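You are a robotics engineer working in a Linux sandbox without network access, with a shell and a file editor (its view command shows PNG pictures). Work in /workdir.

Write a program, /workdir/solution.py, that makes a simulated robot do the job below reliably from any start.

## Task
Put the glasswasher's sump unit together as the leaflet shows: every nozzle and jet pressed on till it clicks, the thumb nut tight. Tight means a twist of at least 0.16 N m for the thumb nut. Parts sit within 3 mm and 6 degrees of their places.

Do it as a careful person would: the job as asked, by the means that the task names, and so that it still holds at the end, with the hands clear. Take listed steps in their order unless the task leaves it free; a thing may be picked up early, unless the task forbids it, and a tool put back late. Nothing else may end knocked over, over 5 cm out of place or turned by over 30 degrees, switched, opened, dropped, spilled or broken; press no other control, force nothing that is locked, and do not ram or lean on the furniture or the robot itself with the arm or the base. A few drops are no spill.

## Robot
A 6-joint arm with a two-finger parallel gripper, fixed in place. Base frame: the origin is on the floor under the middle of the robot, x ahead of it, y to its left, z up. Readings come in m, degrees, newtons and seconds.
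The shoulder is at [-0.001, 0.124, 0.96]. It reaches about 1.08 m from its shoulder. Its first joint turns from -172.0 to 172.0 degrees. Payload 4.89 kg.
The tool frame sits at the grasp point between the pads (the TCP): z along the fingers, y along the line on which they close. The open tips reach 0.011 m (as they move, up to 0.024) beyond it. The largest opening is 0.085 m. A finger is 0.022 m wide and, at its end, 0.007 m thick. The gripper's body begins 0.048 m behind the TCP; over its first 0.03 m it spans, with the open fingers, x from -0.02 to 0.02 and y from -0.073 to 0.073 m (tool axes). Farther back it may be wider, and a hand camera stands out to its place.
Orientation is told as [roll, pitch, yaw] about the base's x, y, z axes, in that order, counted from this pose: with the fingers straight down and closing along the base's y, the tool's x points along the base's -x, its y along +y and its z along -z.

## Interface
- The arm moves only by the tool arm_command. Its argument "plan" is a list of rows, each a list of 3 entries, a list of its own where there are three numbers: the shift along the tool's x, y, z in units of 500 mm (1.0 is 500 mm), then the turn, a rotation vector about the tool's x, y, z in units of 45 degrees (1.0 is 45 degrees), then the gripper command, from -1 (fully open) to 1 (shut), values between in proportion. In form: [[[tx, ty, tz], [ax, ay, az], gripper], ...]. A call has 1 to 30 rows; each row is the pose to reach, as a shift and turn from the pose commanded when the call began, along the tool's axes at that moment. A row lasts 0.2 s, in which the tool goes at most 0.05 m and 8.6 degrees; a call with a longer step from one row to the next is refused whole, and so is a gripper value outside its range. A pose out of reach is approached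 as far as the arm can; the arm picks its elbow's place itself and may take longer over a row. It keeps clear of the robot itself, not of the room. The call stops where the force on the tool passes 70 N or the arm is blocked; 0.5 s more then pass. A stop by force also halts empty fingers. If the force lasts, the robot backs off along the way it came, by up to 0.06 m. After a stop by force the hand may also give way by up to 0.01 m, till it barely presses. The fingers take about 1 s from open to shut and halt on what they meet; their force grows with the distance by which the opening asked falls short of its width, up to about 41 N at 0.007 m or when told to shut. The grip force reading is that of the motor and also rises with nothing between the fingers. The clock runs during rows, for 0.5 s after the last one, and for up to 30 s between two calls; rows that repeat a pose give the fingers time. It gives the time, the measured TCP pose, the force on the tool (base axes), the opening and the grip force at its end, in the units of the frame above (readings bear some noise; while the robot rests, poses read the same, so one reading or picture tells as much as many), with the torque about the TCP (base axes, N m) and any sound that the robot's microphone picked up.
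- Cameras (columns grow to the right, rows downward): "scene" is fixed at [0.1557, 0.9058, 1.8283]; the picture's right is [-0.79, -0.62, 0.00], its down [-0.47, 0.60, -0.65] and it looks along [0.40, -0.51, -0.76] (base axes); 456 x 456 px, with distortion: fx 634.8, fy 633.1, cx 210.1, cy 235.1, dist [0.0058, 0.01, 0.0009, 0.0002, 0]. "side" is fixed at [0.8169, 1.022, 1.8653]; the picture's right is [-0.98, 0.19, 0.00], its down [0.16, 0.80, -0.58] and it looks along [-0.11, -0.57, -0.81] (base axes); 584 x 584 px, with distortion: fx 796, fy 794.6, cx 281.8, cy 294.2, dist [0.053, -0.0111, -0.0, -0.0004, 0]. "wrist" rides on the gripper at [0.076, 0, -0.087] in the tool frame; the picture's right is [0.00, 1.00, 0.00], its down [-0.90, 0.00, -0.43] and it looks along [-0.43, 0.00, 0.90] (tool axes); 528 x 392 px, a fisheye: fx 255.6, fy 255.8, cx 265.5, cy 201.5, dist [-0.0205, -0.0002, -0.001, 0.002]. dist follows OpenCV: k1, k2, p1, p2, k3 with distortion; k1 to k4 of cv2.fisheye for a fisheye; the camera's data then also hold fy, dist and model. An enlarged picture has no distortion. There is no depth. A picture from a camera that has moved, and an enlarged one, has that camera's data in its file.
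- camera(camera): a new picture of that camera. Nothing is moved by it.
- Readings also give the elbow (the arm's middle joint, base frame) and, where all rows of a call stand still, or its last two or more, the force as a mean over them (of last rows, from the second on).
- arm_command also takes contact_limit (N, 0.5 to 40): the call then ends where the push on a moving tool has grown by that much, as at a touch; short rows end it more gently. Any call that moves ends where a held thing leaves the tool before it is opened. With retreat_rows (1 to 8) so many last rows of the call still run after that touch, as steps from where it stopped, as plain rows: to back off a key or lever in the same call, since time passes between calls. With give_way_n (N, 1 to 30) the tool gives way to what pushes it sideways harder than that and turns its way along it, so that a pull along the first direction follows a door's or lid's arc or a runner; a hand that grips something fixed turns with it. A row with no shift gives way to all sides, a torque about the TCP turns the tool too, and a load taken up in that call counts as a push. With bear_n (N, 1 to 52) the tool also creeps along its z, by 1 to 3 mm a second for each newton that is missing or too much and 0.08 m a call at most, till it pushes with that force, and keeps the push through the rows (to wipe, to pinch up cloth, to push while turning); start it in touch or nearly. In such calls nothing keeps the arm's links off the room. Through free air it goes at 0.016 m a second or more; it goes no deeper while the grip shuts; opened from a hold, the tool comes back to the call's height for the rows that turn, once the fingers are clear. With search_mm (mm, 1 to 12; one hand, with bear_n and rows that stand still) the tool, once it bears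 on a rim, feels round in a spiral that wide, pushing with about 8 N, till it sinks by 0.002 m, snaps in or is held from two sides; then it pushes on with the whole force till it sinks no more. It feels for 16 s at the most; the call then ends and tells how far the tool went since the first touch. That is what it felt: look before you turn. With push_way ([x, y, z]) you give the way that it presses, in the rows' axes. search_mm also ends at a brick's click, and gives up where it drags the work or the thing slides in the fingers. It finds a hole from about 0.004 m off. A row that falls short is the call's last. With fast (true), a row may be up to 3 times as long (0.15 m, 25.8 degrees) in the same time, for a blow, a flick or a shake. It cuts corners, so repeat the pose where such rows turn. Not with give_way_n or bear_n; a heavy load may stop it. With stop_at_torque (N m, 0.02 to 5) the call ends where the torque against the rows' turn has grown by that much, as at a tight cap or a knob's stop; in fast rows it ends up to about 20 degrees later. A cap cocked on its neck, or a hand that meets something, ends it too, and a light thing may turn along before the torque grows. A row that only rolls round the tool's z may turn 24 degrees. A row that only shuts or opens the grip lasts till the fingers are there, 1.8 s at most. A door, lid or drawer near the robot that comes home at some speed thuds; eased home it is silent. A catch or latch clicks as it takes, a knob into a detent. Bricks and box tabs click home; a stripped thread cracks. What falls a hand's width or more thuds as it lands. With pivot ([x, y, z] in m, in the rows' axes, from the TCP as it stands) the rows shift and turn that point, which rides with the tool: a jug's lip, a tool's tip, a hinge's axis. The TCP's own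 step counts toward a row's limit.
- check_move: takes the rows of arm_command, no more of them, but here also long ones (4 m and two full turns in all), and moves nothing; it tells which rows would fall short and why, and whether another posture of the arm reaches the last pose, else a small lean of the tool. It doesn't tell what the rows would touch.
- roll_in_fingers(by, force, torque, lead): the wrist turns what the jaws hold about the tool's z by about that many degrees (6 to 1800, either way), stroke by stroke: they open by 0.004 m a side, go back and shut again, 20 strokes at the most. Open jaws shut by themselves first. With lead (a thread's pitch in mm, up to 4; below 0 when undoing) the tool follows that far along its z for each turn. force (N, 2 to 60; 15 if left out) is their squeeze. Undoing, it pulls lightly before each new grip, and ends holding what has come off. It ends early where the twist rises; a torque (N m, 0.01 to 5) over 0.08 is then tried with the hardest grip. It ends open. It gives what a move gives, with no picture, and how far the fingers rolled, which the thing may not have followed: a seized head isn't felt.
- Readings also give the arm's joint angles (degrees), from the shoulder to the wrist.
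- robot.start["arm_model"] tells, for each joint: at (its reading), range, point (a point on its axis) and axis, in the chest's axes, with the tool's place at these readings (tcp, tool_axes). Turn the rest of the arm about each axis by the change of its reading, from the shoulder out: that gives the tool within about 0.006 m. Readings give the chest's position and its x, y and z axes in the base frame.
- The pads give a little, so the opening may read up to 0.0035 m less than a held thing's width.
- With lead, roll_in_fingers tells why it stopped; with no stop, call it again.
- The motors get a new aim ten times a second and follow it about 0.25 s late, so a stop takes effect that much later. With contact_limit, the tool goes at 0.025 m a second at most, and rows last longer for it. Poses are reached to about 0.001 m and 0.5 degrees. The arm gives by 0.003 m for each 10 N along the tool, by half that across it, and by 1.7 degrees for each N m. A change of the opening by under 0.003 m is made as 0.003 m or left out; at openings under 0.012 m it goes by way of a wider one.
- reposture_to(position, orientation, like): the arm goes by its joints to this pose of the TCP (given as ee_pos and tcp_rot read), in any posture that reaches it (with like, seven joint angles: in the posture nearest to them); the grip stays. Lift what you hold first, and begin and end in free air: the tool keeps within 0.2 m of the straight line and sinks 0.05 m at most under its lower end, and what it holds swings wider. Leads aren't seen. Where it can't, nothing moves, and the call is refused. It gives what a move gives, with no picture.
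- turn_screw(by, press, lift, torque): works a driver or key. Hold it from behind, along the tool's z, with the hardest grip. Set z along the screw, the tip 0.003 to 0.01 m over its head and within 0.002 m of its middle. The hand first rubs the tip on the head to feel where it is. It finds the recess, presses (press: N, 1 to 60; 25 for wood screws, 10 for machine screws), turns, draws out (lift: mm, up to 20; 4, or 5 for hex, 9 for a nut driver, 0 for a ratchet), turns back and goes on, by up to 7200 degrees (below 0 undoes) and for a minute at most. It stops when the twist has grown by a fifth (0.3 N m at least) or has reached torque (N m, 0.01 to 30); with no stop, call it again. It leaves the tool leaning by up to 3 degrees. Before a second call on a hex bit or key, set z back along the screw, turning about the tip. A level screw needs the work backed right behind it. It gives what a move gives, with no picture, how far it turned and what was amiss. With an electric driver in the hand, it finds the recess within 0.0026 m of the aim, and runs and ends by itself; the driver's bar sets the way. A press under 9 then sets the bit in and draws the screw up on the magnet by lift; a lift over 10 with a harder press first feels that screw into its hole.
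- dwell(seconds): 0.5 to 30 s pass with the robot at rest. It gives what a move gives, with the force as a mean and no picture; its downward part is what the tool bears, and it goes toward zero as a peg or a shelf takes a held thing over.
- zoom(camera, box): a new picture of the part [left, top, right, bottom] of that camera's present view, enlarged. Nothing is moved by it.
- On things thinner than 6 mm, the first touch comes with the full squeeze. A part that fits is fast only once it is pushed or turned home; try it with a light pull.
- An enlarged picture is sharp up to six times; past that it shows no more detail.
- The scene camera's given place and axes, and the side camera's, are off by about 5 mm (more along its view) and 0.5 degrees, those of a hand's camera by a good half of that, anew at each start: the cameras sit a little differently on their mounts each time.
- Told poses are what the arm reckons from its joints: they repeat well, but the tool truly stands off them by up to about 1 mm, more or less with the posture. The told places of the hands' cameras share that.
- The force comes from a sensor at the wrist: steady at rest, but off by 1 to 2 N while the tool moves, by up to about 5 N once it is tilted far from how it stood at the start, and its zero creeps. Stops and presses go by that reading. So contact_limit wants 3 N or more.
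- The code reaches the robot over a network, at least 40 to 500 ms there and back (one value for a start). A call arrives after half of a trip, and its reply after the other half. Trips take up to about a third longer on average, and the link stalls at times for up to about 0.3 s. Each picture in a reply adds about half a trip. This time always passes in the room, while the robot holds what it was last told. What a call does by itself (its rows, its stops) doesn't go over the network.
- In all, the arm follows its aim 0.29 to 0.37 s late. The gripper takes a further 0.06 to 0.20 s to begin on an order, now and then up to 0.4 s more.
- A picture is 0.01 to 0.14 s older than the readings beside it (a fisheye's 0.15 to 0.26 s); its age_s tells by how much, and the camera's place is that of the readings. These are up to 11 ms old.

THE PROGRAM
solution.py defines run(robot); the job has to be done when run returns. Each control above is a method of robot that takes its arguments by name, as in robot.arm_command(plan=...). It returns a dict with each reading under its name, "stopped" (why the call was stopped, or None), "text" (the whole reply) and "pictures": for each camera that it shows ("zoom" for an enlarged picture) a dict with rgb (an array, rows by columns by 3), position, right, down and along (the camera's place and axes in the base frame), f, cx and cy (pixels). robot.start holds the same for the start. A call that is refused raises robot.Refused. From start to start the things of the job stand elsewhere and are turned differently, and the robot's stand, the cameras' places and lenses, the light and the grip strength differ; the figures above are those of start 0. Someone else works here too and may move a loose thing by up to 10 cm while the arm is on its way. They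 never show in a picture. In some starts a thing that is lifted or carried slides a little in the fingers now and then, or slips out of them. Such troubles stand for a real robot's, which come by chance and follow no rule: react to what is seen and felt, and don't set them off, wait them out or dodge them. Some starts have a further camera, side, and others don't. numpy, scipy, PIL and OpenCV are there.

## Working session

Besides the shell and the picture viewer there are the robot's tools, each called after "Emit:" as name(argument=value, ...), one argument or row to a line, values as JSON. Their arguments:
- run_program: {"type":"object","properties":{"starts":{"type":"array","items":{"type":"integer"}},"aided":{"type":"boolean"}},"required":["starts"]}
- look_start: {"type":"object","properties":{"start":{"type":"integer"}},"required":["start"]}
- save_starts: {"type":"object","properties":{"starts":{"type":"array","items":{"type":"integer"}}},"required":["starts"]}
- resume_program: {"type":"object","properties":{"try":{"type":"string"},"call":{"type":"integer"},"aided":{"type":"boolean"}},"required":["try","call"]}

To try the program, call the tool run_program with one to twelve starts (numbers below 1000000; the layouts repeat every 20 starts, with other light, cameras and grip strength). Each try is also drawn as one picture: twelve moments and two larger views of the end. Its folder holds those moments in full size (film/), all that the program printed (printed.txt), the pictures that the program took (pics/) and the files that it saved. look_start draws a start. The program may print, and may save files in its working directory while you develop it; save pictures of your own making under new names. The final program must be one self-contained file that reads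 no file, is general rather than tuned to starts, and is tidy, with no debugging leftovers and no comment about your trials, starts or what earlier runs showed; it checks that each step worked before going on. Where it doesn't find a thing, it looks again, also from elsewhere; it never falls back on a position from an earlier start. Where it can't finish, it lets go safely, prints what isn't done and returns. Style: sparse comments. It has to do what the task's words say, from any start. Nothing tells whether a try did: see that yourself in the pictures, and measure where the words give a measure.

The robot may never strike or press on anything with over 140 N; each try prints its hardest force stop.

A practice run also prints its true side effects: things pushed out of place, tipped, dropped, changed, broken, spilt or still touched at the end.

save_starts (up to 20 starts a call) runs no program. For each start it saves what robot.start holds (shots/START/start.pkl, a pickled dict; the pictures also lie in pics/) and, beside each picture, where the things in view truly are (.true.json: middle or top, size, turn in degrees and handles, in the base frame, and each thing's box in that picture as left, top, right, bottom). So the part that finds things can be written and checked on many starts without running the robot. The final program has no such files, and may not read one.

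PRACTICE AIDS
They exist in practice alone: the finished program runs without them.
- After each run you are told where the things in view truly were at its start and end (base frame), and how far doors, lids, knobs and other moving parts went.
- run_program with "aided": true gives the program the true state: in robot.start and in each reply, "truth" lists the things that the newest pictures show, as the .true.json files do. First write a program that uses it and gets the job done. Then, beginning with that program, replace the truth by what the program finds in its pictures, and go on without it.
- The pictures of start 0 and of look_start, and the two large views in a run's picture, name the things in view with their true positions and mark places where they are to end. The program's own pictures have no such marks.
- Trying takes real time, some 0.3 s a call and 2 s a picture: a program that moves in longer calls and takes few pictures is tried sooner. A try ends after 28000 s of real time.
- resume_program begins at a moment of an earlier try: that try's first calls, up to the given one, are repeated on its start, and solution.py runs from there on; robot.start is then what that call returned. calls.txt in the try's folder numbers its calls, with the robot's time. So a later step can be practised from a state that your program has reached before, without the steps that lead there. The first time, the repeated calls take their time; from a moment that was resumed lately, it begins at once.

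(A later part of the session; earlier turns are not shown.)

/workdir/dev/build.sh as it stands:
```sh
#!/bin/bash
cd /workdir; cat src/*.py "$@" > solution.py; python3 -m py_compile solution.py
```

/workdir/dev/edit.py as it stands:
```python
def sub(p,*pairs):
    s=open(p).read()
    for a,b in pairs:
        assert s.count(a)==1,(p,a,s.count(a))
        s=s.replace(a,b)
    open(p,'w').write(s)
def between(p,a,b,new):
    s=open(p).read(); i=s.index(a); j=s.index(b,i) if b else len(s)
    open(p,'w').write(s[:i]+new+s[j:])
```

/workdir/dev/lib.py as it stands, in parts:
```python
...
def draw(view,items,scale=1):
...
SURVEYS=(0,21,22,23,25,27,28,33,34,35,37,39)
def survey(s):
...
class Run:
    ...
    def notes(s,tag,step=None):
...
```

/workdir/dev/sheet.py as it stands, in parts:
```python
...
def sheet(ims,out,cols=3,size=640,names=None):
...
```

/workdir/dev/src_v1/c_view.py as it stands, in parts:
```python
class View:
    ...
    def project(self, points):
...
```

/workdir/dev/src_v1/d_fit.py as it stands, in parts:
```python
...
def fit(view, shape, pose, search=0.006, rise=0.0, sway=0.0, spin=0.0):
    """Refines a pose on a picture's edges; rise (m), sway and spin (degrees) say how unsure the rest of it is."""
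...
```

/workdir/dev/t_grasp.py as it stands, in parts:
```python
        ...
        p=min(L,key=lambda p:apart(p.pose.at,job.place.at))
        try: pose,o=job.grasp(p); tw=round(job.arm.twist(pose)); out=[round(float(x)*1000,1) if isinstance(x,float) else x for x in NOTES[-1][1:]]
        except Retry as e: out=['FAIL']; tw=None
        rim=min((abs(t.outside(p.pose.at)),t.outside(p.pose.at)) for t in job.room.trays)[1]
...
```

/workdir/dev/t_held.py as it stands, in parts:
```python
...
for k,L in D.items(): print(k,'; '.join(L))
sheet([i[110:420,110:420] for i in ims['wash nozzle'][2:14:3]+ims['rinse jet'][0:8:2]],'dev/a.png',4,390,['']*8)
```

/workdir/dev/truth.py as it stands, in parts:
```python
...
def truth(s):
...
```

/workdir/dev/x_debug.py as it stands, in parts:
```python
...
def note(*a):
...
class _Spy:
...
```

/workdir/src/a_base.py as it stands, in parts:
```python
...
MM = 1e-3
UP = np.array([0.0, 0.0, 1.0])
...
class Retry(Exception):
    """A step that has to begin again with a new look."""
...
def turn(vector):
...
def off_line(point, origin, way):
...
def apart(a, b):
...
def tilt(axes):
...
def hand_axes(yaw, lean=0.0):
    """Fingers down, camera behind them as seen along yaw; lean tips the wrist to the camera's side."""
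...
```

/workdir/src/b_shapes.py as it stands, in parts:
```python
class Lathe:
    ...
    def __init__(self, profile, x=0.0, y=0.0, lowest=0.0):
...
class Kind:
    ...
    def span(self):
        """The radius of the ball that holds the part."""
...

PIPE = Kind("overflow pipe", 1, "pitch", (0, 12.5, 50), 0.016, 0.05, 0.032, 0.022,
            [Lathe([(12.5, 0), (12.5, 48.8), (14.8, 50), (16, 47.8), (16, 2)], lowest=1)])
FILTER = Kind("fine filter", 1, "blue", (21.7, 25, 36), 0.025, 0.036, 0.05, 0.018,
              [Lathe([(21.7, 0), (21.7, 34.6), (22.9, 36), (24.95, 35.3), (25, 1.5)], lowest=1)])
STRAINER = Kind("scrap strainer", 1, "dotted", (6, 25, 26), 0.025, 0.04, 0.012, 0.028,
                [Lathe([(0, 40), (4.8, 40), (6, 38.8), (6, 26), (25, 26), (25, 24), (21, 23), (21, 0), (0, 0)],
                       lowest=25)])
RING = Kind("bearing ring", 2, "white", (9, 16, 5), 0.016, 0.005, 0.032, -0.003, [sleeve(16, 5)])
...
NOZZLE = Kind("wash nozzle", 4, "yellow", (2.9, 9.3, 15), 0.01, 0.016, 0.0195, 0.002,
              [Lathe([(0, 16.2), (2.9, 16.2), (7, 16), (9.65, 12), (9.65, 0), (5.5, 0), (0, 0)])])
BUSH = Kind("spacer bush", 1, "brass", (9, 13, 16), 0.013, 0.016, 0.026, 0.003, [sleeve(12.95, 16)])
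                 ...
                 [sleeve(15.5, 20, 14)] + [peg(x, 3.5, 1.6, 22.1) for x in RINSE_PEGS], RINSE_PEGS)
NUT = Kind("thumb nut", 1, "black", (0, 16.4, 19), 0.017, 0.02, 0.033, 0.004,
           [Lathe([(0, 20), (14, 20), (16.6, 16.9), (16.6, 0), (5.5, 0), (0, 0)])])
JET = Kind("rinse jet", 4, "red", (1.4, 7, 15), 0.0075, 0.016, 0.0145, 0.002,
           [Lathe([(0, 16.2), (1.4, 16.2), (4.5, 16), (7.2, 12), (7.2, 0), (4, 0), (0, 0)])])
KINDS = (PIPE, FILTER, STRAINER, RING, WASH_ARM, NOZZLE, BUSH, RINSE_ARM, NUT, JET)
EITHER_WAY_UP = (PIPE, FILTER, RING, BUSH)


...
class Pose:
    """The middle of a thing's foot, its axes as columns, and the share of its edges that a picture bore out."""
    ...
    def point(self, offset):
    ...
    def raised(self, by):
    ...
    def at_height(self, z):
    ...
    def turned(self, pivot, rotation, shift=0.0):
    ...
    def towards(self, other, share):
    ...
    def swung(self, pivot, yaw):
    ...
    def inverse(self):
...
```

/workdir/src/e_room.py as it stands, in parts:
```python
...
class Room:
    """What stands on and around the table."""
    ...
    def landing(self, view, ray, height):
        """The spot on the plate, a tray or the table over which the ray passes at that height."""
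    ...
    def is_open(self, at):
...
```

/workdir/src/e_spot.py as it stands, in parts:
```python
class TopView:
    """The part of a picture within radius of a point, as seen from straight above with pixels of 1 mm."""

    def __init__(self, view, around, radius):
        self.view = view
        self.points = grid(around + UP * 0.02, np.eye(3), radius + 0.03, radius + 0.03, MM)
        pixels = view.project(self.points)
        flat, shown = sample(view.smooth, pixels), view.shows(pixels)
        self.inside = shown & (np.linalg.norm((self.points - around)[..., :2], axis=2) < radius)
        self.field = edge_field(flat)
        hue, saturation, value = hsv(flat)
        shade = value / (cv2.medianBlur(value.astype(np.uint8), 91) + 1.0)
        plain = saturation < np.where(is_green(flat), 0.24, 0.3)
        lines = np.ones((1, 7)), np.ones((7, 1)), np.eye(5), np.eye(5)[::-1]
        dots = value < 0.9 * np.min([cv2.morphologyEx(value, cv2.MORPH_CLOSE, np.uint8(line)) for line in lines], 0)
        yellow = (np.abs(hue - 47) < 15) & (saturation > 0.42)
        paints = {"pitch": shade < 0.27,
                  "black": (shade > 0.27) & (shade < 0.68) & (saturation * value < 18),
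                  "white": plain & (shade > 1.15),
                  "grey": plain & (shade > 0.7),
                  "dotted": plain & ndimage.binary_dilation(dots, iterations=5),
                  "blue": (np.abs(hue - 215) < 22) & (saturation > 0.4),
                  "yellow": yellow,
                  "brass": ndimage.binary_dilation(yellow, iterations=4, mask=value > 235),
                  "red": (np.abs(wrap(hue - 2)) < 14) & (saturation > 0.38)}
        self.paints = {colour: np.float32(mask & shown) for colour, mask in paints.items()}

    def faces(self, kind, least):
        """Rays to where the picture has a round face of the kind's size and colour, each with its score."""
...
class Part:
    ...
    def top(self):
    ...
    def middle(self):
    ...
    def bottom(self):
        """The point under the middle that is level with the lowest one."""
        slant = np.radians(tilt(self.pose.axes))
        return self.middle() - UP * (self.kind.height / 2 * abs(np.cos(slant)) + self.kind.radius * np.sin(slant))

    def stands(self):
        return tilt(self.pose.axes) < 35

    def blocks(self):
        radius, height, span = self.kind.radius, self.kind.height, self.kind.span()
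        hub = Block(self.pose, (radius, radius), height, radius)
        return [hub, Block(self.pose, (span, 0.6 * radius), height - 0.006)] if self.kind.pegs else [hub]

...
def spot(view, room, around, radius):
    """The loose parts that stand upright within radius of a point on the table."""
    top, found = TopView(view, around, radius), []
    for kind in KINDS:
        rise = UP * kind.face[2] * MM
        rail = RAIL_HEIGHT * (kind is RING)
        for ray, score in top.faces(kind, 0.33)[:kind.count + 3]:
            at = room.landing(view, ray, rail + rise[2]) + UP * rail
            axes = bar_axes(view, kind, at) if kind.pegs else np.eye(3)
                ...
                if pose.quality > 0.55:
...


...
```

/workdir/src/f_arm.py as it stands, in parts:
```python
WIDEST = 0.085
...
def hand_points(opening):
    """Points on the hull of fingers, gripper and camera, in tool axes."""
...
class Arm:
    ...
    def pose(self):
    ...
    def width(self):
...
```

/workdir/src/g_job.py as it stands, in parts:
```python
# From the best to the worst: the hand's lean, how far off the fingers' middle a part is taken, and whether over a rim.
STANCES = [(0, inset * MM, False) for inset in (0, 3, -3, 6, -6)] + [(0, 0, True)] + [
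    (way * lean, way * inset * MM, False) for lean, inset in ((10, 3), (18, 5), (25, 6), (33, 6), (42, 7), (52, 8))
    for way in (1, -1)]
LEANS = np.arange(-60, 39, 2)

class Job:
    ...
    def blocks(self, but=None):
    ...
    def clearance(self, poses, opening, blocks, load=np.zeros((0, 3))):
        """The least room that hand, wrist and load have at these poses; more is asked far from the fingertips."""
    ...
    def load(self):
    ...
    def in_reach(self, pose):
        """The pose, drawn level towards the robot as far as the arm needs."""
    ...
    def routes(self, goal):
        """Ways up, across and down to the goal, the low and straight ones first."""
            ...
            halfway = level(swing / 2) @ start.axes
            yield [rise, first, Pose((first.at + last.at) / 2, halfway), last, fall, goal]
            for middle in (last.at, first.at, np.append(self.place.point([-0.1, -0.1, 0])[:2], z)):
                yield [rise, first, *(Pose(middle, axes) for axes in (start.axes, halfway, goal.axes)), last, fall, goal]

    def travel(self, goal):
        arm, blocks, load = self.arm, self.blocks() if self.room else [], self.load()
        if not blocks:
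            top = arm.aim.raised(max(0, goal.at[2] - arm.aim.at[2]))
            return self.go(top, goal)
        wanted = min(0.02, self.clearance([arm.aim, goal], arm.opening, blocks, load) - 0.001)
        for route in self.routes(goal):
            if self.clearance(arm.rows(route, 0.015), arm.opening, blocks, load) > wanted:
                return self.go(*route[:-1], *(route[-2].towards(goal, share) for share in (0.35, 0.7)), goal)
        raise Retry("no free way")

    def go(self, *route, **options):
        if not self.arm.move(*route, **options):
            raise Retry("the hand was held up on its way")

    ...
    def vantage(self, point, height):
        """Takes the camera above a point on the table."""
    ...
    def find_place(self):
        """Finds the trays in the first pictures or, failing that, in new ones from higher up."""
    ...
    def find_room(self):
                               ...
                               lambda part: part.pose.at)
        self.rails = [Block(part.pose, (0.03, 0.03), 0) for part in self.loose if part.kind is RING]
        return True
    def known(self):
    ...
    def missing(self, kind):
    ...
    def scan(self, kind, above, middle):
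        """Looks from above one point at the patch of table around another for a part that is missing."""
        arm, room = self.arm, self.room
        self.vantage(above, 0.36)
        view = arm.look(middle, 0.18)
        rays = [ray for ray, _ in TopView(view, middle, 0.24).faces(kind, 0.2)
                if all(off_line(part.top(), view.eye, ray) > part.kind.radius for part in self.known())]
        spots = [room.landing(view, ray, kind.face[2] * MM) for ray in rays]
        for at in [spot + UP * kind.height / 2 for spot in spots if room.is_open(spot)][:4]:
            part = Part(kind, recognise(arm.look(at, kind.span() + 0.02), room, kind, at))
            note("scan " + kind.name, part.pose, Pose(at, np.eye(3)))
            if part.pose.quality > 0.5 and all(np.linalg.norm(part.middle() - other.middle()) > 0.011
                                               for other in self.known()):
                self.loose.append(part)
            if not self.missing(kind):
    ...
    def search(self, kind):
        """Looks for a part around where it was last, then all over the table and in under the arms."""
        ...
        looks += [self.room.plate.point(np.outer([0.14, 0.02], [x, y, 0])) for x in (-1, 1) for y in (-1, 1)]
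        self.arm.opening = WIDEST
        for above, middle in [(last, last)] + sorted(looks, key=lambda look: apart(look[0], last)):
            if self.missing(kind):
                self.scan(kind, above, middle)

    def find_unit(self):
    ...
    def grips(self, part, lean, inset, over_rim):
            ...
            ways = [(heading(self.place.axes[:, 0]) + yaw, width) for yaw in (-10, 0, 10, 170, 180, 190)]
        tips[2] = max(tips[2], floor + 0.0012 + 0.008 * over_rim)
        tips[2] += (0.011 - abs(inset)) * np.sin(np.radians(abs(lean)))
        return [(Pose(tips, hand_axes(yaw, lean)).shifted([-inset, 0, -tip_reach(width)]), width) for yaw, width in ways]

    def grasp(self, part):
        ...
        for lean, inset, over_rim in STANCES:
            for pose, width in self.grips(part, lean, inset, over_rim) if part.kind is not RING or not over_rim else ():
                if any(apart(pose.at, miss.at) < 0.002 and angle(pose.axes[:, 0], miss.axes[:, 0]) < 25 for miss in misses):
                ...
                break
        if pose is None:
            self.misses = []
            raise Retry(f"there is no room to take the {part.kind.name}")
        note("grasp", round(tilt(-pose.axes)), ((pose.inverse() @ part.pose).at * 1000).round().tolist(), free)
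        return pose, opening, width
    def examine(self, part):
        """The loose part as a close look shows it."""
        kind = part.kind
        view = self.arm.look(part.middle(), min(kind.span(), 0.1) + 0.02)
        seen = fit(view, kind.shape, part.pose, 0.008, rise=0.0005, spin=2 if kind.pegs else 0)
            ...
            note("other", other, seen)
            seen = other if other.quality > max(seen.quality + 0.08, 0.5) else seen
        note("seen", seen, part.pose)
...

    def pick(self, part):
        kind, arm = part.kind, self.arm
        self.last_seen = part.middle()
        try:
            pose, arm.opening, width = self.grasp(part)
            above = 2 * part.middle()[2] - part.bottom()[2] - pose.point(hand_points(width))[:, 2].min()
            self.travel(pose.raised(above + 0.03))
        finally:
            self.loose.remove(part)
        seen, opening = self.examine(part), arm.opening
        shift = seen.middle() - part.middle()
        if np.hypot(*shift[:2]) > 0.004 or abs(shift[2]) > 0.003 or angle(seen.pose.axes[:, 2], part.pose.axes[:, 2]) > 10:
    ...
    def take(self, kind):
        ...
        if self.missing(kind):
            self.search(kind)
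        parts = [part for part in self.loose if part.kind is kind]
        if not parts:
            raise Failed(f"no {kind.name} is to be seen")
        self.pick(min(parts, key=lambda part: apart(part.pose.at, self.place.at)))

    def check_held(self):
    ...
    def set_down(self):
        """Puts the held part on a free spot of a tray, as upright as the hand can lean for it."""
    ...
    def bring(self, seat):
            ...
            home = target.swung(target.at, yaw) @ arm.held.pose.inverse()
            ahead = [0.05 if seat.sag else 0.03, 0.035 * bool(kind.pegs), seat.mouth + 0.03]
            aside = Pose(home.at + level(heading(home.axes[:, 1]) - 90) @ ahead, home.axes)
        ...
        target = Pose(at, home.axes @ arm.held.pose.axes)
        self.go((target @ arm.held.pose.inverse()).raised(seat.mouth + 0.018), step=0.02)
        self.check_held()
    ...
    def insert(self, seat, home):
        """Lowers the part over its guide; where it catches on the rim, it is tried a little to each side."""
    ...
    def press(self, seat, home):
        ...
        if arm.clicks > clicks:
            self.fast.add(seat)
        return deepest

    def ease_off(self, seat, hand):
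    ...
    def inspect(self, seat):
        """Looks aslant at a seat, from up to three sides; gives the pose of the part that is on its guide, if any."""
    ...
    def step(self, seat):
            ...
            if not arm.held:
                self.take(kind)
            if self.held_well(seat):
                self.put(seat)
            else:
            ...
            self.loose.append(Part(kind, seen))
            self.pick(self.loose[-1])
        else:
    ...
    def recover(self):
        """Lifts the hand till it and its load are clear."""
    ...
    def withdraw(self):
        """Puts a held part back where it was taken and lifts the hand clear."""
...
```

```bash
cd /workdir && python3 - <<'E'
import sys; sys.path.insert(0,'dev')
from edit import *
p='src/g_job.py'
between(p,"    def travel(self","    def go(self",'''    def travel(self, goal):
        arm = self.arm
        if not self.room:
            return self.go(arm.aim.at_height(max(arm.aim.at[2], goal.at[2])), goal)
        hand = arm.width() if arm.held else arm.opening, self.blocks(), self.load()
        wanted = np.clip(self.clearance([self.in_reach(arm.aim.raised(0.04)), goal], *hand) - 0.002, 0, 0.02)
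        for rise, *between, fall in self.routes(goal):
            rows = arm.rows([rise, *between, fall, goal], 0.015)
            if self.clearance(rows[len(arm.rows([rise], 0.015)) - 1:], *hand) > wanted:
                return self.go(rise, *between, *(fall.towards(goal, share) for share in (0, 0.35, 0.7, 1)))
        raise Retry("no free way")

''')
sub(p,("halfway), last, fall, goal]","halfway), last, fall]"),("goal.axes)), last, fall, goal]","goal.axes)), last, fall]"),
('''        tips[2] += (0.011''','''        if tips[2] > part.middle()[2] + (kind.height / 2 - 0.0035 if abs(slant - 90) > 55 else -0.001):
            return []
        tips[2] += (0.011'''),
(" if part.kind is not RING or not over_rim else ():",":"),
('''        if pose is None:
            self.misses = []
            raise Retry(f"there is no room to take the {part.kind.name}")
''','''        if pose is None:
            return None
'''),
('''    def pick(self, part):
        kind, arm = part.kind, self.arm
        self.last_seen = part.middle()
        try:
            pose, arm.opening, width = self.grasp(part)
            above = 2 * part.middle()[2] - part.bottom()[2] - pose.point(hand_points(width))[:, 2].min()
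            self.travel(pose.raised(above + 0.03))
        finally:
            self.loose.remove(part)
        seen, opening = self.examine(part), arm.opening
''','''    def pick(self, part, pose, opening, width):
        kind, arm = part.kind, self.arm
        self.last_seen, arm.opening = part.middle(), opening
        above = 2 * part.middle()[2] - part.bottom()[2] - pose.point(hand_points(width))[:, 2].min()
        self.travel(pose.raised(above + 0.03))
        self.loose.remove(part)
        seen = self.examine(part)
'''),
('''        self.pick(min(parts, key=lambda part: apart(part.pose.at, self.place.at)))
''','''        for part in sorted(parts, key=lambda part: apart(part.pose.at, self.room.plate.at)):
            grasp = self.grasp(part)
            if grasp:
                return self.pick(part, *grasp)
        self.loose, self.misses = [part for part in self.loose if part.kind is not kind], []
        raise Retry(f"there is no room to take the {kind.name}")
'''),
('''ahead = [0.05 if seat.sag else 0.03, 0.035 * bool(kind.pegs), seat.mouth + 0.03]''','''ahead = [0.05, 0, 0.05] if seat.sag else [0.03, 0.035 * bool(kind.pegs), seat.mouth + 0.03]'''),
('''        self.go((target @ arm.held.pose.inverse()).raised(seat.mouth + 0.018), step=0.02)''','''        self.travel((target @ arm.held.pose.inverse()).raised(seat.mouth + 0.018))'''),
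('''            self.fast.add(seat)
        return deepest''','''            self.fast.add(seat)
            arm.held = None
        return deepest'''),
('''                self.take(kind)
            if self.held_well''','''                self.take(kind)
            self.visited.discard(seat)
            if self.held_well'''),
("            self.pick(self.loose[-1])","            self.take(kind)"))
E
cat > dev/x_e.py <<'E'
def tumble(job,kind,by):
    """take the part and set it down turned by `by` degrees from how it lies"""
    arm=job.arm
    for k in range(6):
        try:
            if job.missing(kind): job.search(kind)
            part=min((p for p in job.loose if p.kind is kind),key=lambda p:apart(p.pose.at,job.last_seen))
            global STANCES
            keep=STANCES; STANCES=[(33,0.006,False)]
            if not part.stands():
                part.pose=part.pose.swung(part.middle(),180); g=job.grasp(part); part.pose=part.pose.swung(part.middle(),180)
            else: g=job.grasp(part)
            STANCES=keep
            if not g:
                job.pick(part,*job.grasp(part)); job.set_down(); continue
            job.pick(part,*g)
            h=arm.held; want=hand_axes(0,-56).T
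            h.pose=h.pose.turned(h.middle(),want@h.pose.axes.T)
            job.set_down(); job.search(kind); return
        except Retry as e:
            note("RETRY",e); job.recover()
def right(job,kind):
    for k in range(8):
        try:
            if job.missing(kind): job.search(kind)
            part=min((p for p in job.loose if p.kind is kind),key=lambda p:apart(p.pose.at,job.last_seen))
            print(kind.name,"tilt",round(tilt(part.pose.axes)),"q %.2f"%part.pose.quality,end="; ")
            if tilt(part.pose.axes)<10: return print()
            job.pick(part,*job.grasp(part)); job.set_down()
        except Retry as e:
            note("RETRY",e); print(e); job.recover()
def run(robot):
    job=Job(_Spy(robot))
    try:
        job.find_place(); job.find_room()
        for kind,n in ((NOZZLE,1),(NOZZLE,2),(JET,1),(JET,2),(NUT,2),(BUSH,1),(PIPE,1),(FILTER,1),(STRAINER,1)):
            note("----",kind.name)
            try:
                for _ in range(n): tumble(job,kind,90)
                right(job,kind)
            except Exception as e:
                print(kind.name,repr(e)); job.withdraw()
    finally:
        note("mount", job.arm.mount.tolist())
E
dev/build.sh dev/x_debug.py dev/x_e.py; sed -i 's/try: pose,o=job.grasp(p)/try: pose,o,_=job.grasp(p)/; s/except Retry as e/except TypeError as e/' dev/t_grasp.py; rm -f /tmp/loose*.pkl; time python3 dev/t_grasp.py
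```

```text
== 0  pipe [25, [16.0, 0.0, 45.0], 8.2] tw-29 rim70 wall54;  nozzle [33, [9.0, 0.0, 28.0], 14.1] tw-53 rim54 wall68;  jet [33, [9.0, 0.0, 28.0], 25.2] tw-57 rim53 wall69;2
== 21  pipe [10, [7.0, -0.0, 47.0], 27.3] tw-63 rim-39 wall161;  nozzle [25, [8.0, 0.0, 28.0], 21.1] tw-53 rim53 wall99;  nozzle [18, [6.0, 0.0, 28.0], 17.1] tw-13 rim70 wall65;  jet [10, [4.0, 0.0, 28.0], 8.6] tw-45 rim39 wall148;  jet [18, [6.0, 0.0, 28.0], 4.5] tw-37 rim60 wall62;  jet [33, [9.0, 0.0, 28.0], 3.5] tw-56 rim86 wall36;2
== 22  pipe [18, [12.0, -0.0, 46.0], 21.3] tw-23 rim60 wall63;  nozzle [0, [0.0, -0.0, 34.0], 2.2] tw4 rim-12 wall313;  nozzle [10, [4.0, -0.0, 28.0], 18.4] tw-9 rim50 wall74;  jet [0, [0.0, -0.0, 34.0], 2.2] tw-1 rim-10 wall272;  jet [10, [4.0, -0.0, 28.0], 8.3] tw-2 rim66 wall59;2
== 23  pipe [25, [16.0, -0.0, 45.0], 12.4] tw-49 rim48 wall81;  nozzle [0, [0.0, 0.0, 34.0], 2.2] tw4 rim-12 wall219;  jet [25, [8.0, 0.0, 28.0], 13.0] tw-45 rim60 wall72;  jet [18, [6.0, -0.0, 28.0], 25.9] tw-13 rim69 wall70;2
== 25  pipe [33, [19.0, -0.0, 44.0], 28.3] tw-54 rim81 wall81;  strainer [25, [19.0, -0.0, 52.0], 6.8] tw-32 rim66 wall58;  nozzle [10, [4.0, 0.0, 28.0], 8.8] tw-48 rim48 wall153;  nozzle [33, [9.0, 0.0, 28.0], 26.0] tw-59 rim54 wall69;  nozzle [10, [4.0, 0.0, 28.0], 26.0] tw-4 rim57 wall105;  jet [25, [8.0, 0.0, 28.0], 19.2] tw-15 rim74 wall51;2
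== 27  strainer [18, [14.0, -0.0, 53.0], 9.1] tw-29 rim57 wall66;  nozzle [0, [-3.0, 0.0, 26.0], 4.6] tw2 rim47 wall83;  bush [0, [-3.0, 0.0, 27.0], 4.0] tw-19 rim-18 wall770;  jet [10, [4.0, 0.0, 28.0], 8.9] tw0 rim60 wall66;  jet [25, [8.0, 0.0, 28.0], 6.5] tw-29 rim98 wall28;2
== 28  pipe [33, [19.0, -0.0, 44.0], 28.8] tw-54 rim71 wall69;  strainer [25, [19.0, 0.0, 52.0], 36.2] tw3 rim117 wall205;  nozzle [33, [9.0, 0.0, 28.0], 19.6] tw-48 rim93 wall47;  bush [0, [-0.0, 0.0, 33.0], 2.3] tw-14 rim-23 wall731;  jet [25, [8.0, 0.0, 28.0], 9.9] tw-34 rim87 wall53;2
== 33  strainer [10, [8.0, 0.0, 53.0], 5.4] tw-6 rim68 wall56;  nozzle [10, [4.0, 0.0, 28.0], 11.8] tw-17 rim74 wall94;  bush [0, [-0.0, 0.0, 33.0], 2.2] tw1 rim-19 wall722;  jet [10, [4.0, 0.0, 28.0], 5.5] tw1 rim68 wall56;2
== 34  pipe [25, [16.0, 0.0, 45.0], 15.3] tw-46 rim46 wall77;  strainer [33, [23.0, 0.0, 50.0], 26.6] tw-56 rim66 wall84;  jet [42, [10.0, 0.0, 28.0], 0.4] tw-79 rim-13 wall136;2
== 35  strainer [10, [8.0, 0.0, 53.0], 10.3] tw-13 rim63 wall61;  nozzle [25, [8.0, 0.0, 28.0], 9.8] tw-34 rim75 wall47;  jet [0, [-6.0, -0.0, 26.0], 2.9] tw43 rim10 wall222;  jet [25, [8.0, 0.0, 28.0], 17.4] tw-31 rim79 wall44;3
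== 37  strainer [18, [14.0, -0.0, 53.0], 26.7] tw-24 rim54 wall72;2
== 39  pipe [25, [16.0, 0.0, 45.0], 18.6] tw-39 rim46 wall76;  nozzle [0, [0.0, 0.0, 34.0], 2.2] tw4 rim-17 wall146;  nozzle [10, [4.0, 0.0, 28.0], 10.9] tw-44 rim90 wall159;  nozzle [10, [4.0, 0.0, 28.0], 27.1] tw-6 rim62 wall90;  jet [25, [8.0, 0.0, 28.0], 4.5] tw-54 rim49 wall72;3
real	2m6.559s
user	2m5.753s
sys	0m1.320s
```

```bash
cd /workdir && python3 - <<'E'
import sys; sys.path.insert(0,'dev')
from edit import *
p='src/g_job.py'
between(p,"STANCES = ","LEANS = ",'''STANCES = [(0, inset * MM, False) for inset in (0, 3, -3, 6, -6)] + [(0, 0, True)] + [
    stance for lean, inset in ((10, 3), (18, 5), (25, 6), (33, 6), (42, 7), (52, 8)) for way in (1, -1)
    for stance in ((way * lean, way * inset * MM, False), (way * lean, 0, True))]
''')
sub(p,('''        tips[2] = max(tips[2], floor + 0.0012 + 0.008 * over_rim)
''','''        corner = (0.011 - abs(inset)) * np.sin(np.radians(abs(lean)))
        tips[2] = max(tips[2] + corner, floor + 0.0012 + max(corner, 0.008 * over_rim))
'''),('''        tips[2] += (0.011 - abs(inset)) * np.sin(np.radians(abs(lean)))
''',''),("kind.height / 2 - 0.0035 if","kind.height / 2 - 0.0015 if"))
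E
python3 dev/t_grasp.py | grep "== 34"; dev/build.sh dev/x_debug.py dev/x_e.py
```

```text
== 34  pipe [25, [16.0, 0.0, 45.0], 15.3] tw-46 rim46 wall77;  strainer [25, [14.0, 0.0, 54.0], 3.9] tw-57 rim66 wall84;  jet [10, [2.0, 0.0, 34.0], 2.6] tw-79 rim-13 wall136;2
```

Emit:
run_program(
  starts=[37],
)

```text
start 37: the program ran to its end; ended at 1182 s after 485 calls; force stops 0; side effects: none; picture: runs/024_start37/film.png
truly, at the start (base frame, m): sump plate middle [0.667, 0.034, 0.799], turned -90.0 degrees; fine filter middle [0.775, -0.194, 0.744], turned -90.0 degrees; scrap strainer middle [0.659, -0.424, 0.74], turned -34.0 degrees; overflow pipe middle [0.769, -0.332, 0.751], turned -90.0 degrees; bearing ring middle [0.754, 0.254, 0.736], turned -86.0 degrees; wash arm middle [0.66, 0.382, 0.739], turned -176.0 degrees; spacer bush middle [0.745, 0.46, 0.728], turned -153.0 degrees; rinse arm middle [0.665, 0.314, 0.737], turned -176.0 degrees; bearing ring middle [0.679, 0.249, 0.736], turned -86.0 degrees; wash nozzle middle [0.484, 0.03, 0.728], turned 159.0 degrees; wash nozzle middle [0.532, -0.002, 0.728], turned 20.0 degrees; wash nozzle middle [0.49, -0.041, 0.728], turned 59.0 degrees; wash nozzle middle [0.504, -0.194, 0.728], turned -47.0 degrees; rinse jet middle [0.865, 0.039, 0.728], turned 100.0 degrees; rinse jet middle [0.503, -0.085, 0.728], turned -62.0 degrees; rinse jet middle [0.491, -0.296, 0.728], turned 19.0 degrees
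truly, at the end (base frame, m): sump plate middle [0.667, 0.034, 0.799], turned -90.0 degrees; fine filter middle [0.669, -0.312, 0.744], turned -19.0 degrees; scrap strainer middle [0.609, 0.248, 0.745], turned -99.0 degrees; overflow pipe middle [0.573, 0.211, 0.742], turned 91.0 degrees; bearing ring middle [0.754, 0.254, 0.736], turned -86.0 degrees; wash arm middle [0.66, 0.382, 0.739], turned -176.0 degrees; spacer bush middle [0.668, -0.192, 0.734], turned -75.0 degrees; rinse arm middle [0.665, 0.314, 0.737], turned -176.0 degrees; bearing ring middle [0.679, 0.249, 0.736], turned -86.0 degrees; wash nozzle middle [0.484, 0.03, 0.728], turned 159.0 degrees; wash nozzle middle [0.607, -0.212, 0.734], turned 72.0 degrees; wash nozzle middle [0.49, -0.041, 0.728], turned 59.0 degrees; wash nozzle middle [0.504, -0.194, 0.728], turned -47.0 degrees; rinse jet middle [0.865, 0.039, 0.728], turned 100.0 degrees; rinse jet middle [0.503, -0.085, 0.728], turned -62.0 degrees; rinse jet middle [0.608, -0.292, 0.734], turned 138.0 degrees
wash nozzle tilt 93 q 0.53; the wash nozzle isn't where it was
wash nozzle tilt 89 q 0.60; wash nozzle tilt 1 q 0.91; 
wash nozzle tilt 179 q 0.82; wash nozzle tilt 90 q 0.74; wash nozzle tilt 1 q 0.96; 
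rinse jet tilt 136 q 0.67; the rinse jet doesn't lie as it seemed
rinse jet tilt 126 q 0.80; rinse jet tilt 0 q 0.96; 
rinse jet tilt 178 q 0.97; rinse jet tilt 84 q 0.80; rinse jet tilt 1 q 0.92; 
thumb nut tilt 180 q 0.88; thumb nut tilt 88 q 0.64; thumb nut tilt 1 q 0.93; 
spacer bush tilt 89 q 0.73; spacer bush tilt 4 q 0.76; 
overflow pipe ValueError('min() iterable argument is empty')
fine filter tilt 90 q 0.71; fine filter tilt 0 q 0.93; 
scrap strainer tilt 139 q 0.78; the scrap strainer doesn't lie as it seemed
scrap strainer tilt 160 q 0.81; the scrap strainer doesn't lie as it seemed
scrap strainer tilt 90 q 0.68; the scrap strainer doesn't lie as it seemed
scrap strainer tilt 178 q 0.70; the scrap strainer doesn't lie as it seemed
scrap strainer tilt 107 q 0.54; the scrap strainer doesn't lie as it seemed
scrap strainer tilt 136 q 0.68; the scrap strainer isn't where it was
scrap strainer tilt 159 q 0.77; the scrap strainer doesn't lie as it seemed
scrap strainer tilt 162 q 0.65; the scrap strainer doesn't lie as it seemed
```

```bash
cd /workdir && cat > dev/t.py <<'E'
from lib import *
r=Run('024_start37'); ims=[];labs=[]
K={k.name:k for k in KINDS}
for c,cur,v,l in r.notes('scan'):
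    q=float(re.search(r'q=(\S+)',l)[1]); p=Pose(v[0]/1000,turn(np.radians(v[2])))
    if q>0.5 and tilt(p.axes)>10 and len(ims)<18:
        view=r.view(c); im=draw(view,[(K[cur].shape,p)],2); m=(view.project(Part(K[cur],p).middle())*2).astype(int); h=int(2.7*K[cur].span()*view.focal[0]/np.linalg.norm(p.at-view.eye))
        ims.append(cv2.getRectSubPix(im,(2*h,2*h),tuple(map(float,m)))); labs.append(f'{c} {q} {tilt(p.axes):.0f}')
sheet(ims,'dev/a.png',6,260,labs)
print([(c,cur[-5:],re.search(r'q=(\S+)',l)[1]) for c,cur,v,l in r.notes('scan') if float(re.search(r'q=(\S+)',l)[1])<=0.5])
E
python3 dev/t.py; grep -c thud runs/024_start37/log.txt; grep "set down" runs/024_start37/log.txt | cut -c11- | tr '\n' ';'
```

```text
[(359, ' pipe', '0.00'), (366, ' pipe', '0.34'), (367, ' pipe', '0.45'), (372, ' pipe', '0.00'), (383, ' pipe', '0.42'), (390, ' pipe', '0.00'), (397, ' pipe', '0.32'), (398, ' pipe', '0.45'), (399, ' pipe', '0.42'), (404, ' pipe', '0.00')]
0
 -56 0 12.0; -60 4 15.6; -56 0 12.0; -56 0 17.9; -60 77 16.9; -60 5 15.2; -56 0 12.2; -60 24 13.8; -56 0 12.4; -56 0 12.6; -60 78 15.4; -60 5 13.4; -56 0 13.7; -56 0 13.5; -60 78 13.1; -60 0 14.6; -56 0 12.3; -56 1 12.4; -56 0 12.8; -56 0 10.9; -56 1 13.3; -56 0 11.9;
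```

View /workdir/dev/a.png

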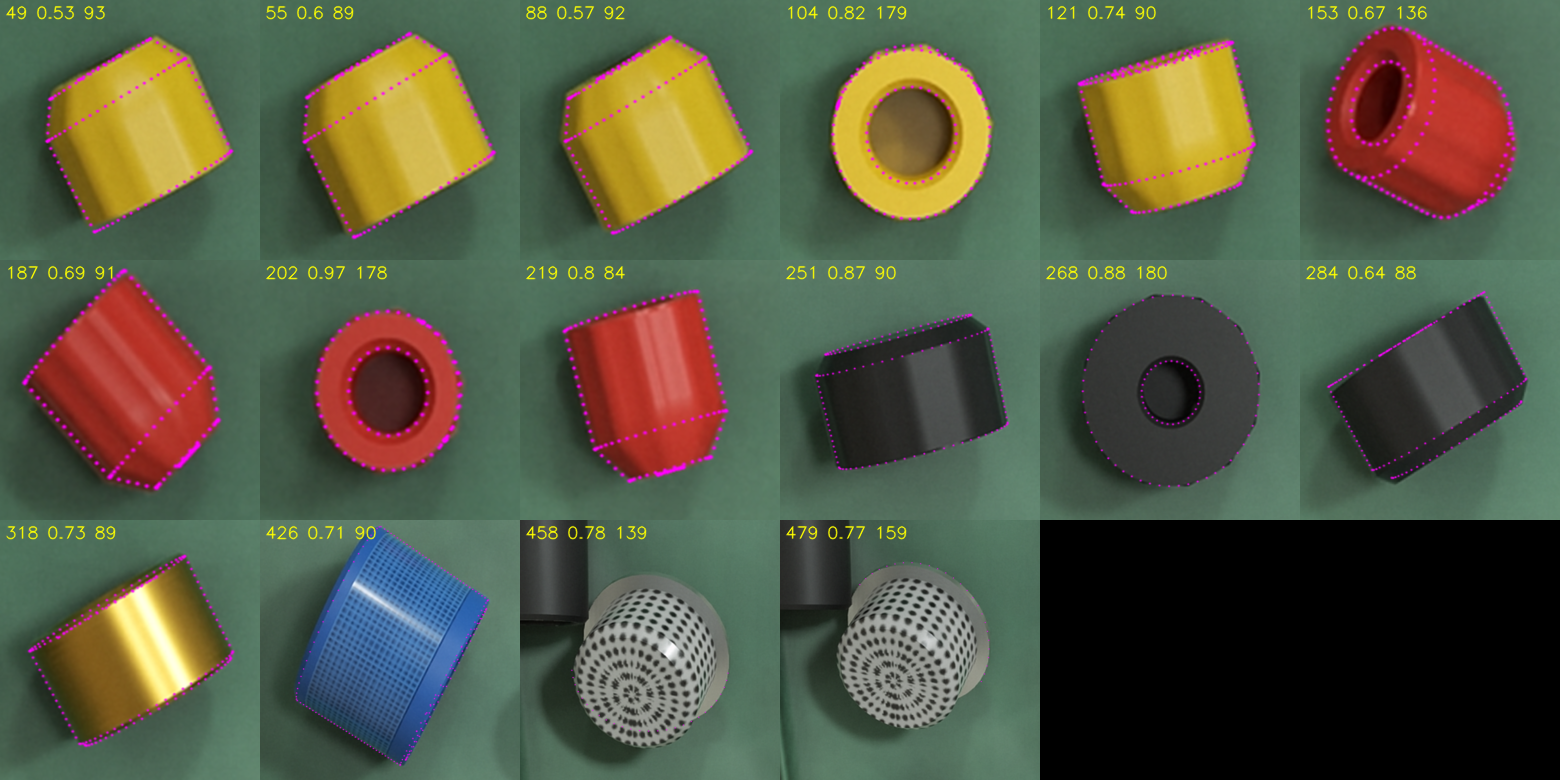

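```bash
cd /workdir && python3 - <<'E'
import sys; sys.path.insert(0,'dev')
from edit import *
sub('src/b_shapes.py',('1, "pitch"','1, "dark"'),('''(21, 23), (21, 0), (0, 0)],
                       lowest=25)])''','''(21, 24), (21, 1.5), (0, 0)])])'''),
("EITHER_WAY_UP = (PIPE, FILTER, RING, BUSH)\n","EITHER_WAY_UP, VIVID = (PIPE, FILTER, RING, BUSH), (FILTER, NOZZLE, BUSH, JET)\n"))
sub('src/e_spot.py',('''        paints = {"pitch": shade < 0.27,
                  "black": (shade > 0.27) & (shade < 0.68) & (saturation * value < 18),''','''        black = (shade > 0.27) & (shade < 0.68) & (saturation * value < 18)
        paints = {"dark": black | (shade <= 0.27),
                  "black": black,'''),
('''        slant = np.radians(tilt(self.pose.axes))
        return self.middle() - UP * (self.kind.height / 2 * abs(np.cos(slant)) + self.kind.radius * np.sin(slant))
''','''        slant = np.radians(tilt(self.pose.axes))
        lowest = (self.kind.shape[0].profile @ [-np.sin(slant), np.cos(slant)]).min(initial=0)
        return np.append(self.middle()[:2], self.pose.at[2] + lowest)
'''))
sub('src/g_job.py',("kind.span() + 0.02), room","kind.span() + 0.04), room"),("min(kind.span(), 0.1) + 0.02)","min(kind.span(), 0.09) + 0.04)"),
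('''            if part.pose.quality > 0.5 and all(np.linalg.norm(part.middle() - other.middle()) > 0.011
                                               for other in self.known()):
''','''            new = all(np.linalg.norm(part.middle() - other.middle()) > 0.011 for other in self.known())
            if new and part.pose.quality > (0.4 if kind in VIVID else 0.55):
'''),("max(seen.quality + 0.08, 0.5)","max(seen.quality + 0.08, 0.45)"))
E
sed -i 's/1, "black"/1, "dark"/' src/b_shapes.py; python3 dev/t_survey.py | sed -e 's/\[array.*\] pipe/ pipe/' -e 's/filter.*strainer/strainer/' -e 's/ring:[^!]*nut/nut/' -e 's/jet:[0-9.,]*//'
```

```text
0 2.6 8.2  pipe:1.97 strainer:1.68 nut:1.89 
21 2.4 8.8  pipe:1.99 strainer:1.75 nut:1.91 
22 2.4 7.7  pipe:2.02 strainer:1.68 nut:1.85 !!!
23 2.2 8.2  pipe:1.97 strainer:1.80 nut:1.91 
25 2.4 6.8  pipe:1.83 strainer:1.68 nut:1.86 
27 2.4 8.9  pipe:2.06 strainer:1.76 nut:1.98 
28 2.4 7.7  pipe:2.03 strainer:1.48 nut:1.84 
33 2.5 8.8  pipe:1.86 strainer:1.68 nut:1.85 
34 2.7 6.1  pipe:1.90 strainer:1.58 nut:1.83 
35 1.8 5.8  pipe:1.93 strainer:1.77 nut:1.91 
37 2.3 7.7  pipe:1.98 strainer:1.81 nut:1.93 
39 2.3 6.8  pipe:2.04 strainer:1.77 nut:1.99 
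```

```bash
cd /workdir && cat > dev/t.py <<'E'
from lib import *
import lib
for s in SURVEYS:
    tiles,place,plate=survey(s); room=Room(tiles,place,plate); lib.KINDS=(PIPE,NUT,JET) if s==22 else (PIPE,NUT); lib.strongest=lambda p,f:p
    L=[p for i,v in enumerate(tiles) for p in spot(v,room,place.point([(-0.07,0.17)[i%2],(i//2-1)*0.35,0.0]),0.28)]
    print(s,' '.join(f"{p.kind.name[-4:]}{(p.pose.at[:2]*1000).round().astype(int)}{p.score:.2f}" for p in L))
print([t['centre'] for t in truth(2) if 'jet' in t['name']])
E
python3 dev/t.py; python3 dev/t_held.py 021_start4{0,4,6,8,9} | grep strainer
```

```text
0 pipe[ 534 -241]1.97 pipe[695 -56]1.55  nut[ 528 -255]1.62  nut[703 -56]1.72 pipe[695 -56]1.47  nut[703 -56]1.89
21 pipe[ 818 -232]1.87 pipe[ 743 -156]1.68  nut[ 752 -156]1.79  nut[ 832 -238]1.74 pipe[ 818 -232]1.99 pipe[ 744 -156]1.53  nut[ 752 -156]1.91  nut[ 833 -238]1.58
22 pipe[ 651 -432]2.02 pipe[ 593 -257]1.61  nut[ 665 -446]1.83  nut[ 602 -257]1.77  jet[ 438 -225]1.91  jet[ 489 -438]1.79 pipe[ 651 -432]1.95 pipe[ 593 -258]1.50  nut[ 664 -445]1.64  nut[ 601 -257]1.85  jet[ 391 -130]1.74
23 pipe[ 759 -262]1.97 pipe[641 -98]1.57  nut[ 776 -275]1.82  nut[648 -97]1.83 pipe[ 759 -262]1.94 pipe[641 -98]1.50  nut[ 776 -274]1.68  nut[648 -97]1.91
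25 pipe[ 696 -108]1.66  nut[ 702 -107]1.81 pipe[ 889 -262]1.83  nut[ 702 -106]1.86  nut[ 911 -272]1.81
27 pipe[ 645 -156]1.67  nut[ 652 -157]1.82 pipe[ 645 -157]1.58  nut[ 652 -157]1.98 pipe[763 100]2.00  nut[780  97]1.84 pipe[763 100]2.06  nut[780  98]1.72
28 pipe[ 376 -767]2.03 pipe[ 490 -620]1.51  nut[ 372 -784]1.81  nut[ 496 -625]1.77 pipe[ 376 -767]2.03  nut[ 373 -784]1.62  nut[ 496 -626]1.84
33 pipe[ 397 -333]1.86 pipe[ 593 -355]1.54  nut[ 601 -355]1.71  nut[ 389 -330]1.63 pipe[ 593 -356]1.48  nut[ 601 -355]1.85
34 pipe[ 684 -268]1.90 pipe[ 794 -107]1.70  nut[ 682 -281]1.67  nut[ 802 -107]1.79 pipe[ 794 -106]1.50  nut[ 802 -106]1.83
35 pipe[ 309 -708]1.93 pipe[ 310 -601]1.58  nut[ 316 -607]1.81  nut[ 315 -723]1.83 pipe[ 309 -708]1.93  nut[ 316 -607]1.91  nut[ 315 -722]1.63
37 pipe[ 769 -332]1.95 pipe[ 694 -256]1.61  nut[ 702 -256]1.80  nut[ 784 -338]1.83 pipe[ 769 -332]1.98  nut[ 702 -256]1.93  nut[ 783 -337]1.56
39 pipe[ 288 -595]2.04 pipe[ 416 -495]1.61  nut[ 421 -500]1.83  nut[ 282 -608]1.74 pipe[ 288 -595]2.00 pipe[ 416 -495]1.54  nut[ 421 -500]1.99  nut[ 282 -608]1.57
[[0.439, -0.224, 0.734], [0.391, -0.128, 0.728], [0.489, -0.436, 0.728]]
scrap strainer 0.65/0.63 x0=-0.3 dx=0.1 dz=-0.3 t=0; 0.59/0.67 x0=-0.5 dx=0.3 dz=-0.5 t=0; 0.66/0.66 x0=-0.1 dx=-0.1 dz=0.2 t=0
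```

```bash
cd /workdir && python3 - <<'E'
import sys; sys.path.insert(0,'dev')
from edit import *
sub('src/b_shapes.py',('pipe", 1, "dark"','pipe", 1, "pitch"'),('nut", 1, "dark"','nut", 1, "black"'))
sub('src/e_spot.py',('''        black = (shade > 0.27) & (shade < 0.68) & (saturation * value < 18)
        paints = {"dark": black | (shade <= 0.27),
                  "black": black,''','''        paints = {"pitch": shade < 0.27,
                  "black": (shade > 0.27) & (shade < 0.68) & (saturation * value < 18),'''),
('''    def __init__(self, view, around, radius):''','''    def __init__(self, view, around, radius, fallen=False):'''),
('''        self.paints = {''','''        if fallen:
            paints["pitch"] = paints["black"] = paints["pitch"] | paints["black"]
        self.paints = {'''),
('''    def blocks(self):''','''    def in_sight(self, eye, ray):
        return min(off_line(point, eye, ray) for point in (self.pose.at, self.middle(), self.top())) < self.kind.radius

    def blocks(self):'''))
sub('src/g_job.py',('''TopView(view, middle, 0.24).faces(kind, 0.2)
                if all(off_line(part.top(), view.eye, ray) > part.kind.radius for part in self.known())]''','''TopView(view, middle, 0.24, fallen=True).faces(kind, 0.2)
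                if not any(part.in_sight(view.eye, ray) for part in self.known())]'''),
('''all(np.linalg.norm(part.middle() - other.middle()) > 0.011 for other in self.known())''','''not any(other.in_sight(view.eye, part.middle() - view.eye) for other in self.known())'''))
E
cat > dev/t.py <<'E'
from lib import *
tiles,place,plate=survey(22); room=Room(tiles,place,plate); ims=[]
for i,v in enumerate(tiles):
    for ray,score in TopView(v,place.point([(-0.07,0.17)[i%2],(i//2-1)*0.35,0.0]),0.28).faces(JET,0.1):
        at=room.landing(v,ray,0.015); p=fit(v,JET.shape,Pose(at,np.eye(3)),0.004)
        print(i,at.round(3),round(score,2),round(p.quality,2),room.is_open(at))
        ims.append(cv2.getRectSubPix(v.rgb,(100,100),tuple(map(float,v.project(at)))))
sheet(ims,'dev/a.png',6,200,['']*len(ims))
E
python3 dev/t.py
```

```text
0 [ 0.438 -0.225  0.726] 1.09 0.82 True
0 [ 0.488 -0.434  0.72 ] 0.91 0.87 True
0 [ 0.394 -0.135  0.72 ] 0.59 0.65 True
1 [ 0.782 -0.427  0.72 ] 0.8 0.51 True
2 [ 0.392 -0.128  0.72 ] 0.9 0.84 True
3 [0.863 0.174 0.72 ] 0.72 0.67 False
```

View /workdir/dev/a.png

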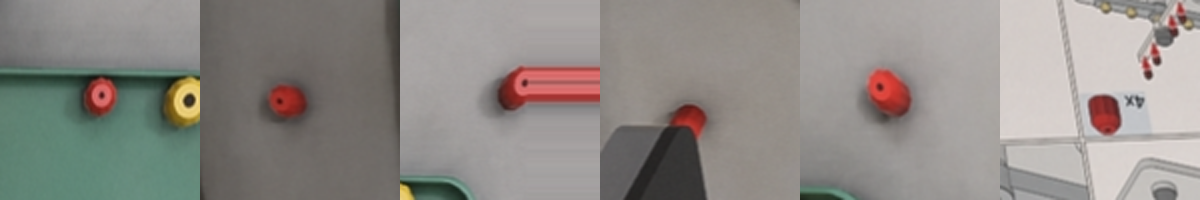

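```bash
cd /workdir && python3 - <<'E'
import sys; sys.path.insert(0,'dev')
from edit import *
sub('src/g_job.py',('''        self.rails = [Block''','''        for kind in KINDS:
            self.search(kind)
        self.rails = [Block'''),('''        if self.missing(kind):
            self.search(kind)
        parts''','''        self.search(kind)
        parts'''),('''        self.arm.opening = WIDEST
        for above''','''        for above'''),('''        arm, room = self.arm, self.room
        self.vantage(above''','''        arm, room = self.arm, self.room
        arm.opening = WIDEST
        self.vantage(above'''))
E
cat > dev/x_empty.py <<'E'
_Job2 = Job
class Job(_Job2):
    _seen = set()
    def step(self, seat):
        if seat not in self._seen:
            self._seen.add(seat)
            if not seat.sag or seat.offset[0] > 0.1:
                note("EMPTY"); self.inspect(seat); note("END")
        return super().step(seat)
E
cat > dev/sum.py <<'E'
import sys,re,glob
for d in sorted(sum((glob.glob(f'/workdir/runs/{a}*') for a in sys.argv[1:]),[])):
    L=open(d+'/log.txt').read().splitlines(); out=[]; c=0; cur=''; empty=False; lo={}; e=[]
    for l in L:
        if l[0]!='#':
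            c=l.split()[0]
            if 'thud' in l or 'pop' in l or 'crack' in l: out.append(f"{c}:{re.search(r'heard: \S+',l)[0]}")
            continue
        t=l.split()[1]; q=re.search(r'q=(\S+)',l); q=q and float(q[1])
        if t=='----': cur=l.split()[-1]
        elif t in('EMPTY','END'): empty=t=='EMPTY'
        elif empty:
            if q and q>0.3: e.append(f"{l.split()[3]}{q}")
        elif t in('RETRY','askew','depth','nut'): out.append(f"{c}:{l[2:].replace('RETRY the ','!')}")
        elif t=='set': out.append(f"{c}:set({cur}{l[10:]})")
        elif t=='clicked' and l.split()[2]=='0': out.append(f'{c}:noclick')
        elif t=='left' and float(l.split()[2])>11.5: out.append(f'{c}:left{l.split()[2]}')
        elif t in('seen','held','seat','inspect','final'):
            v=[eval(x) for x in re.findall(r'\[[^]]*\]',l)]
            if q<0.53 or t=='held' and (max(map(abs,v[1]))>1.6 or max(map(abs,v[2]))>3) or t in('inspect','final') and max(map(abs,v[1]))>(2 if t=='final' or cur not in('jet','nozzle') else 4): out.append(f"{c}:{t}({cur} {q} {v[1]}"+(f" {v[2]})" if t=='held' else ')'))
    print('==',d.split('/')[-1],'; '.join(out).replace(', ',' '),'| EMPTY:'*bool(e),*e)
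E
dev/build.sh dev/x_debug.py dev/x_empty.py
```

```text
(no output)
```

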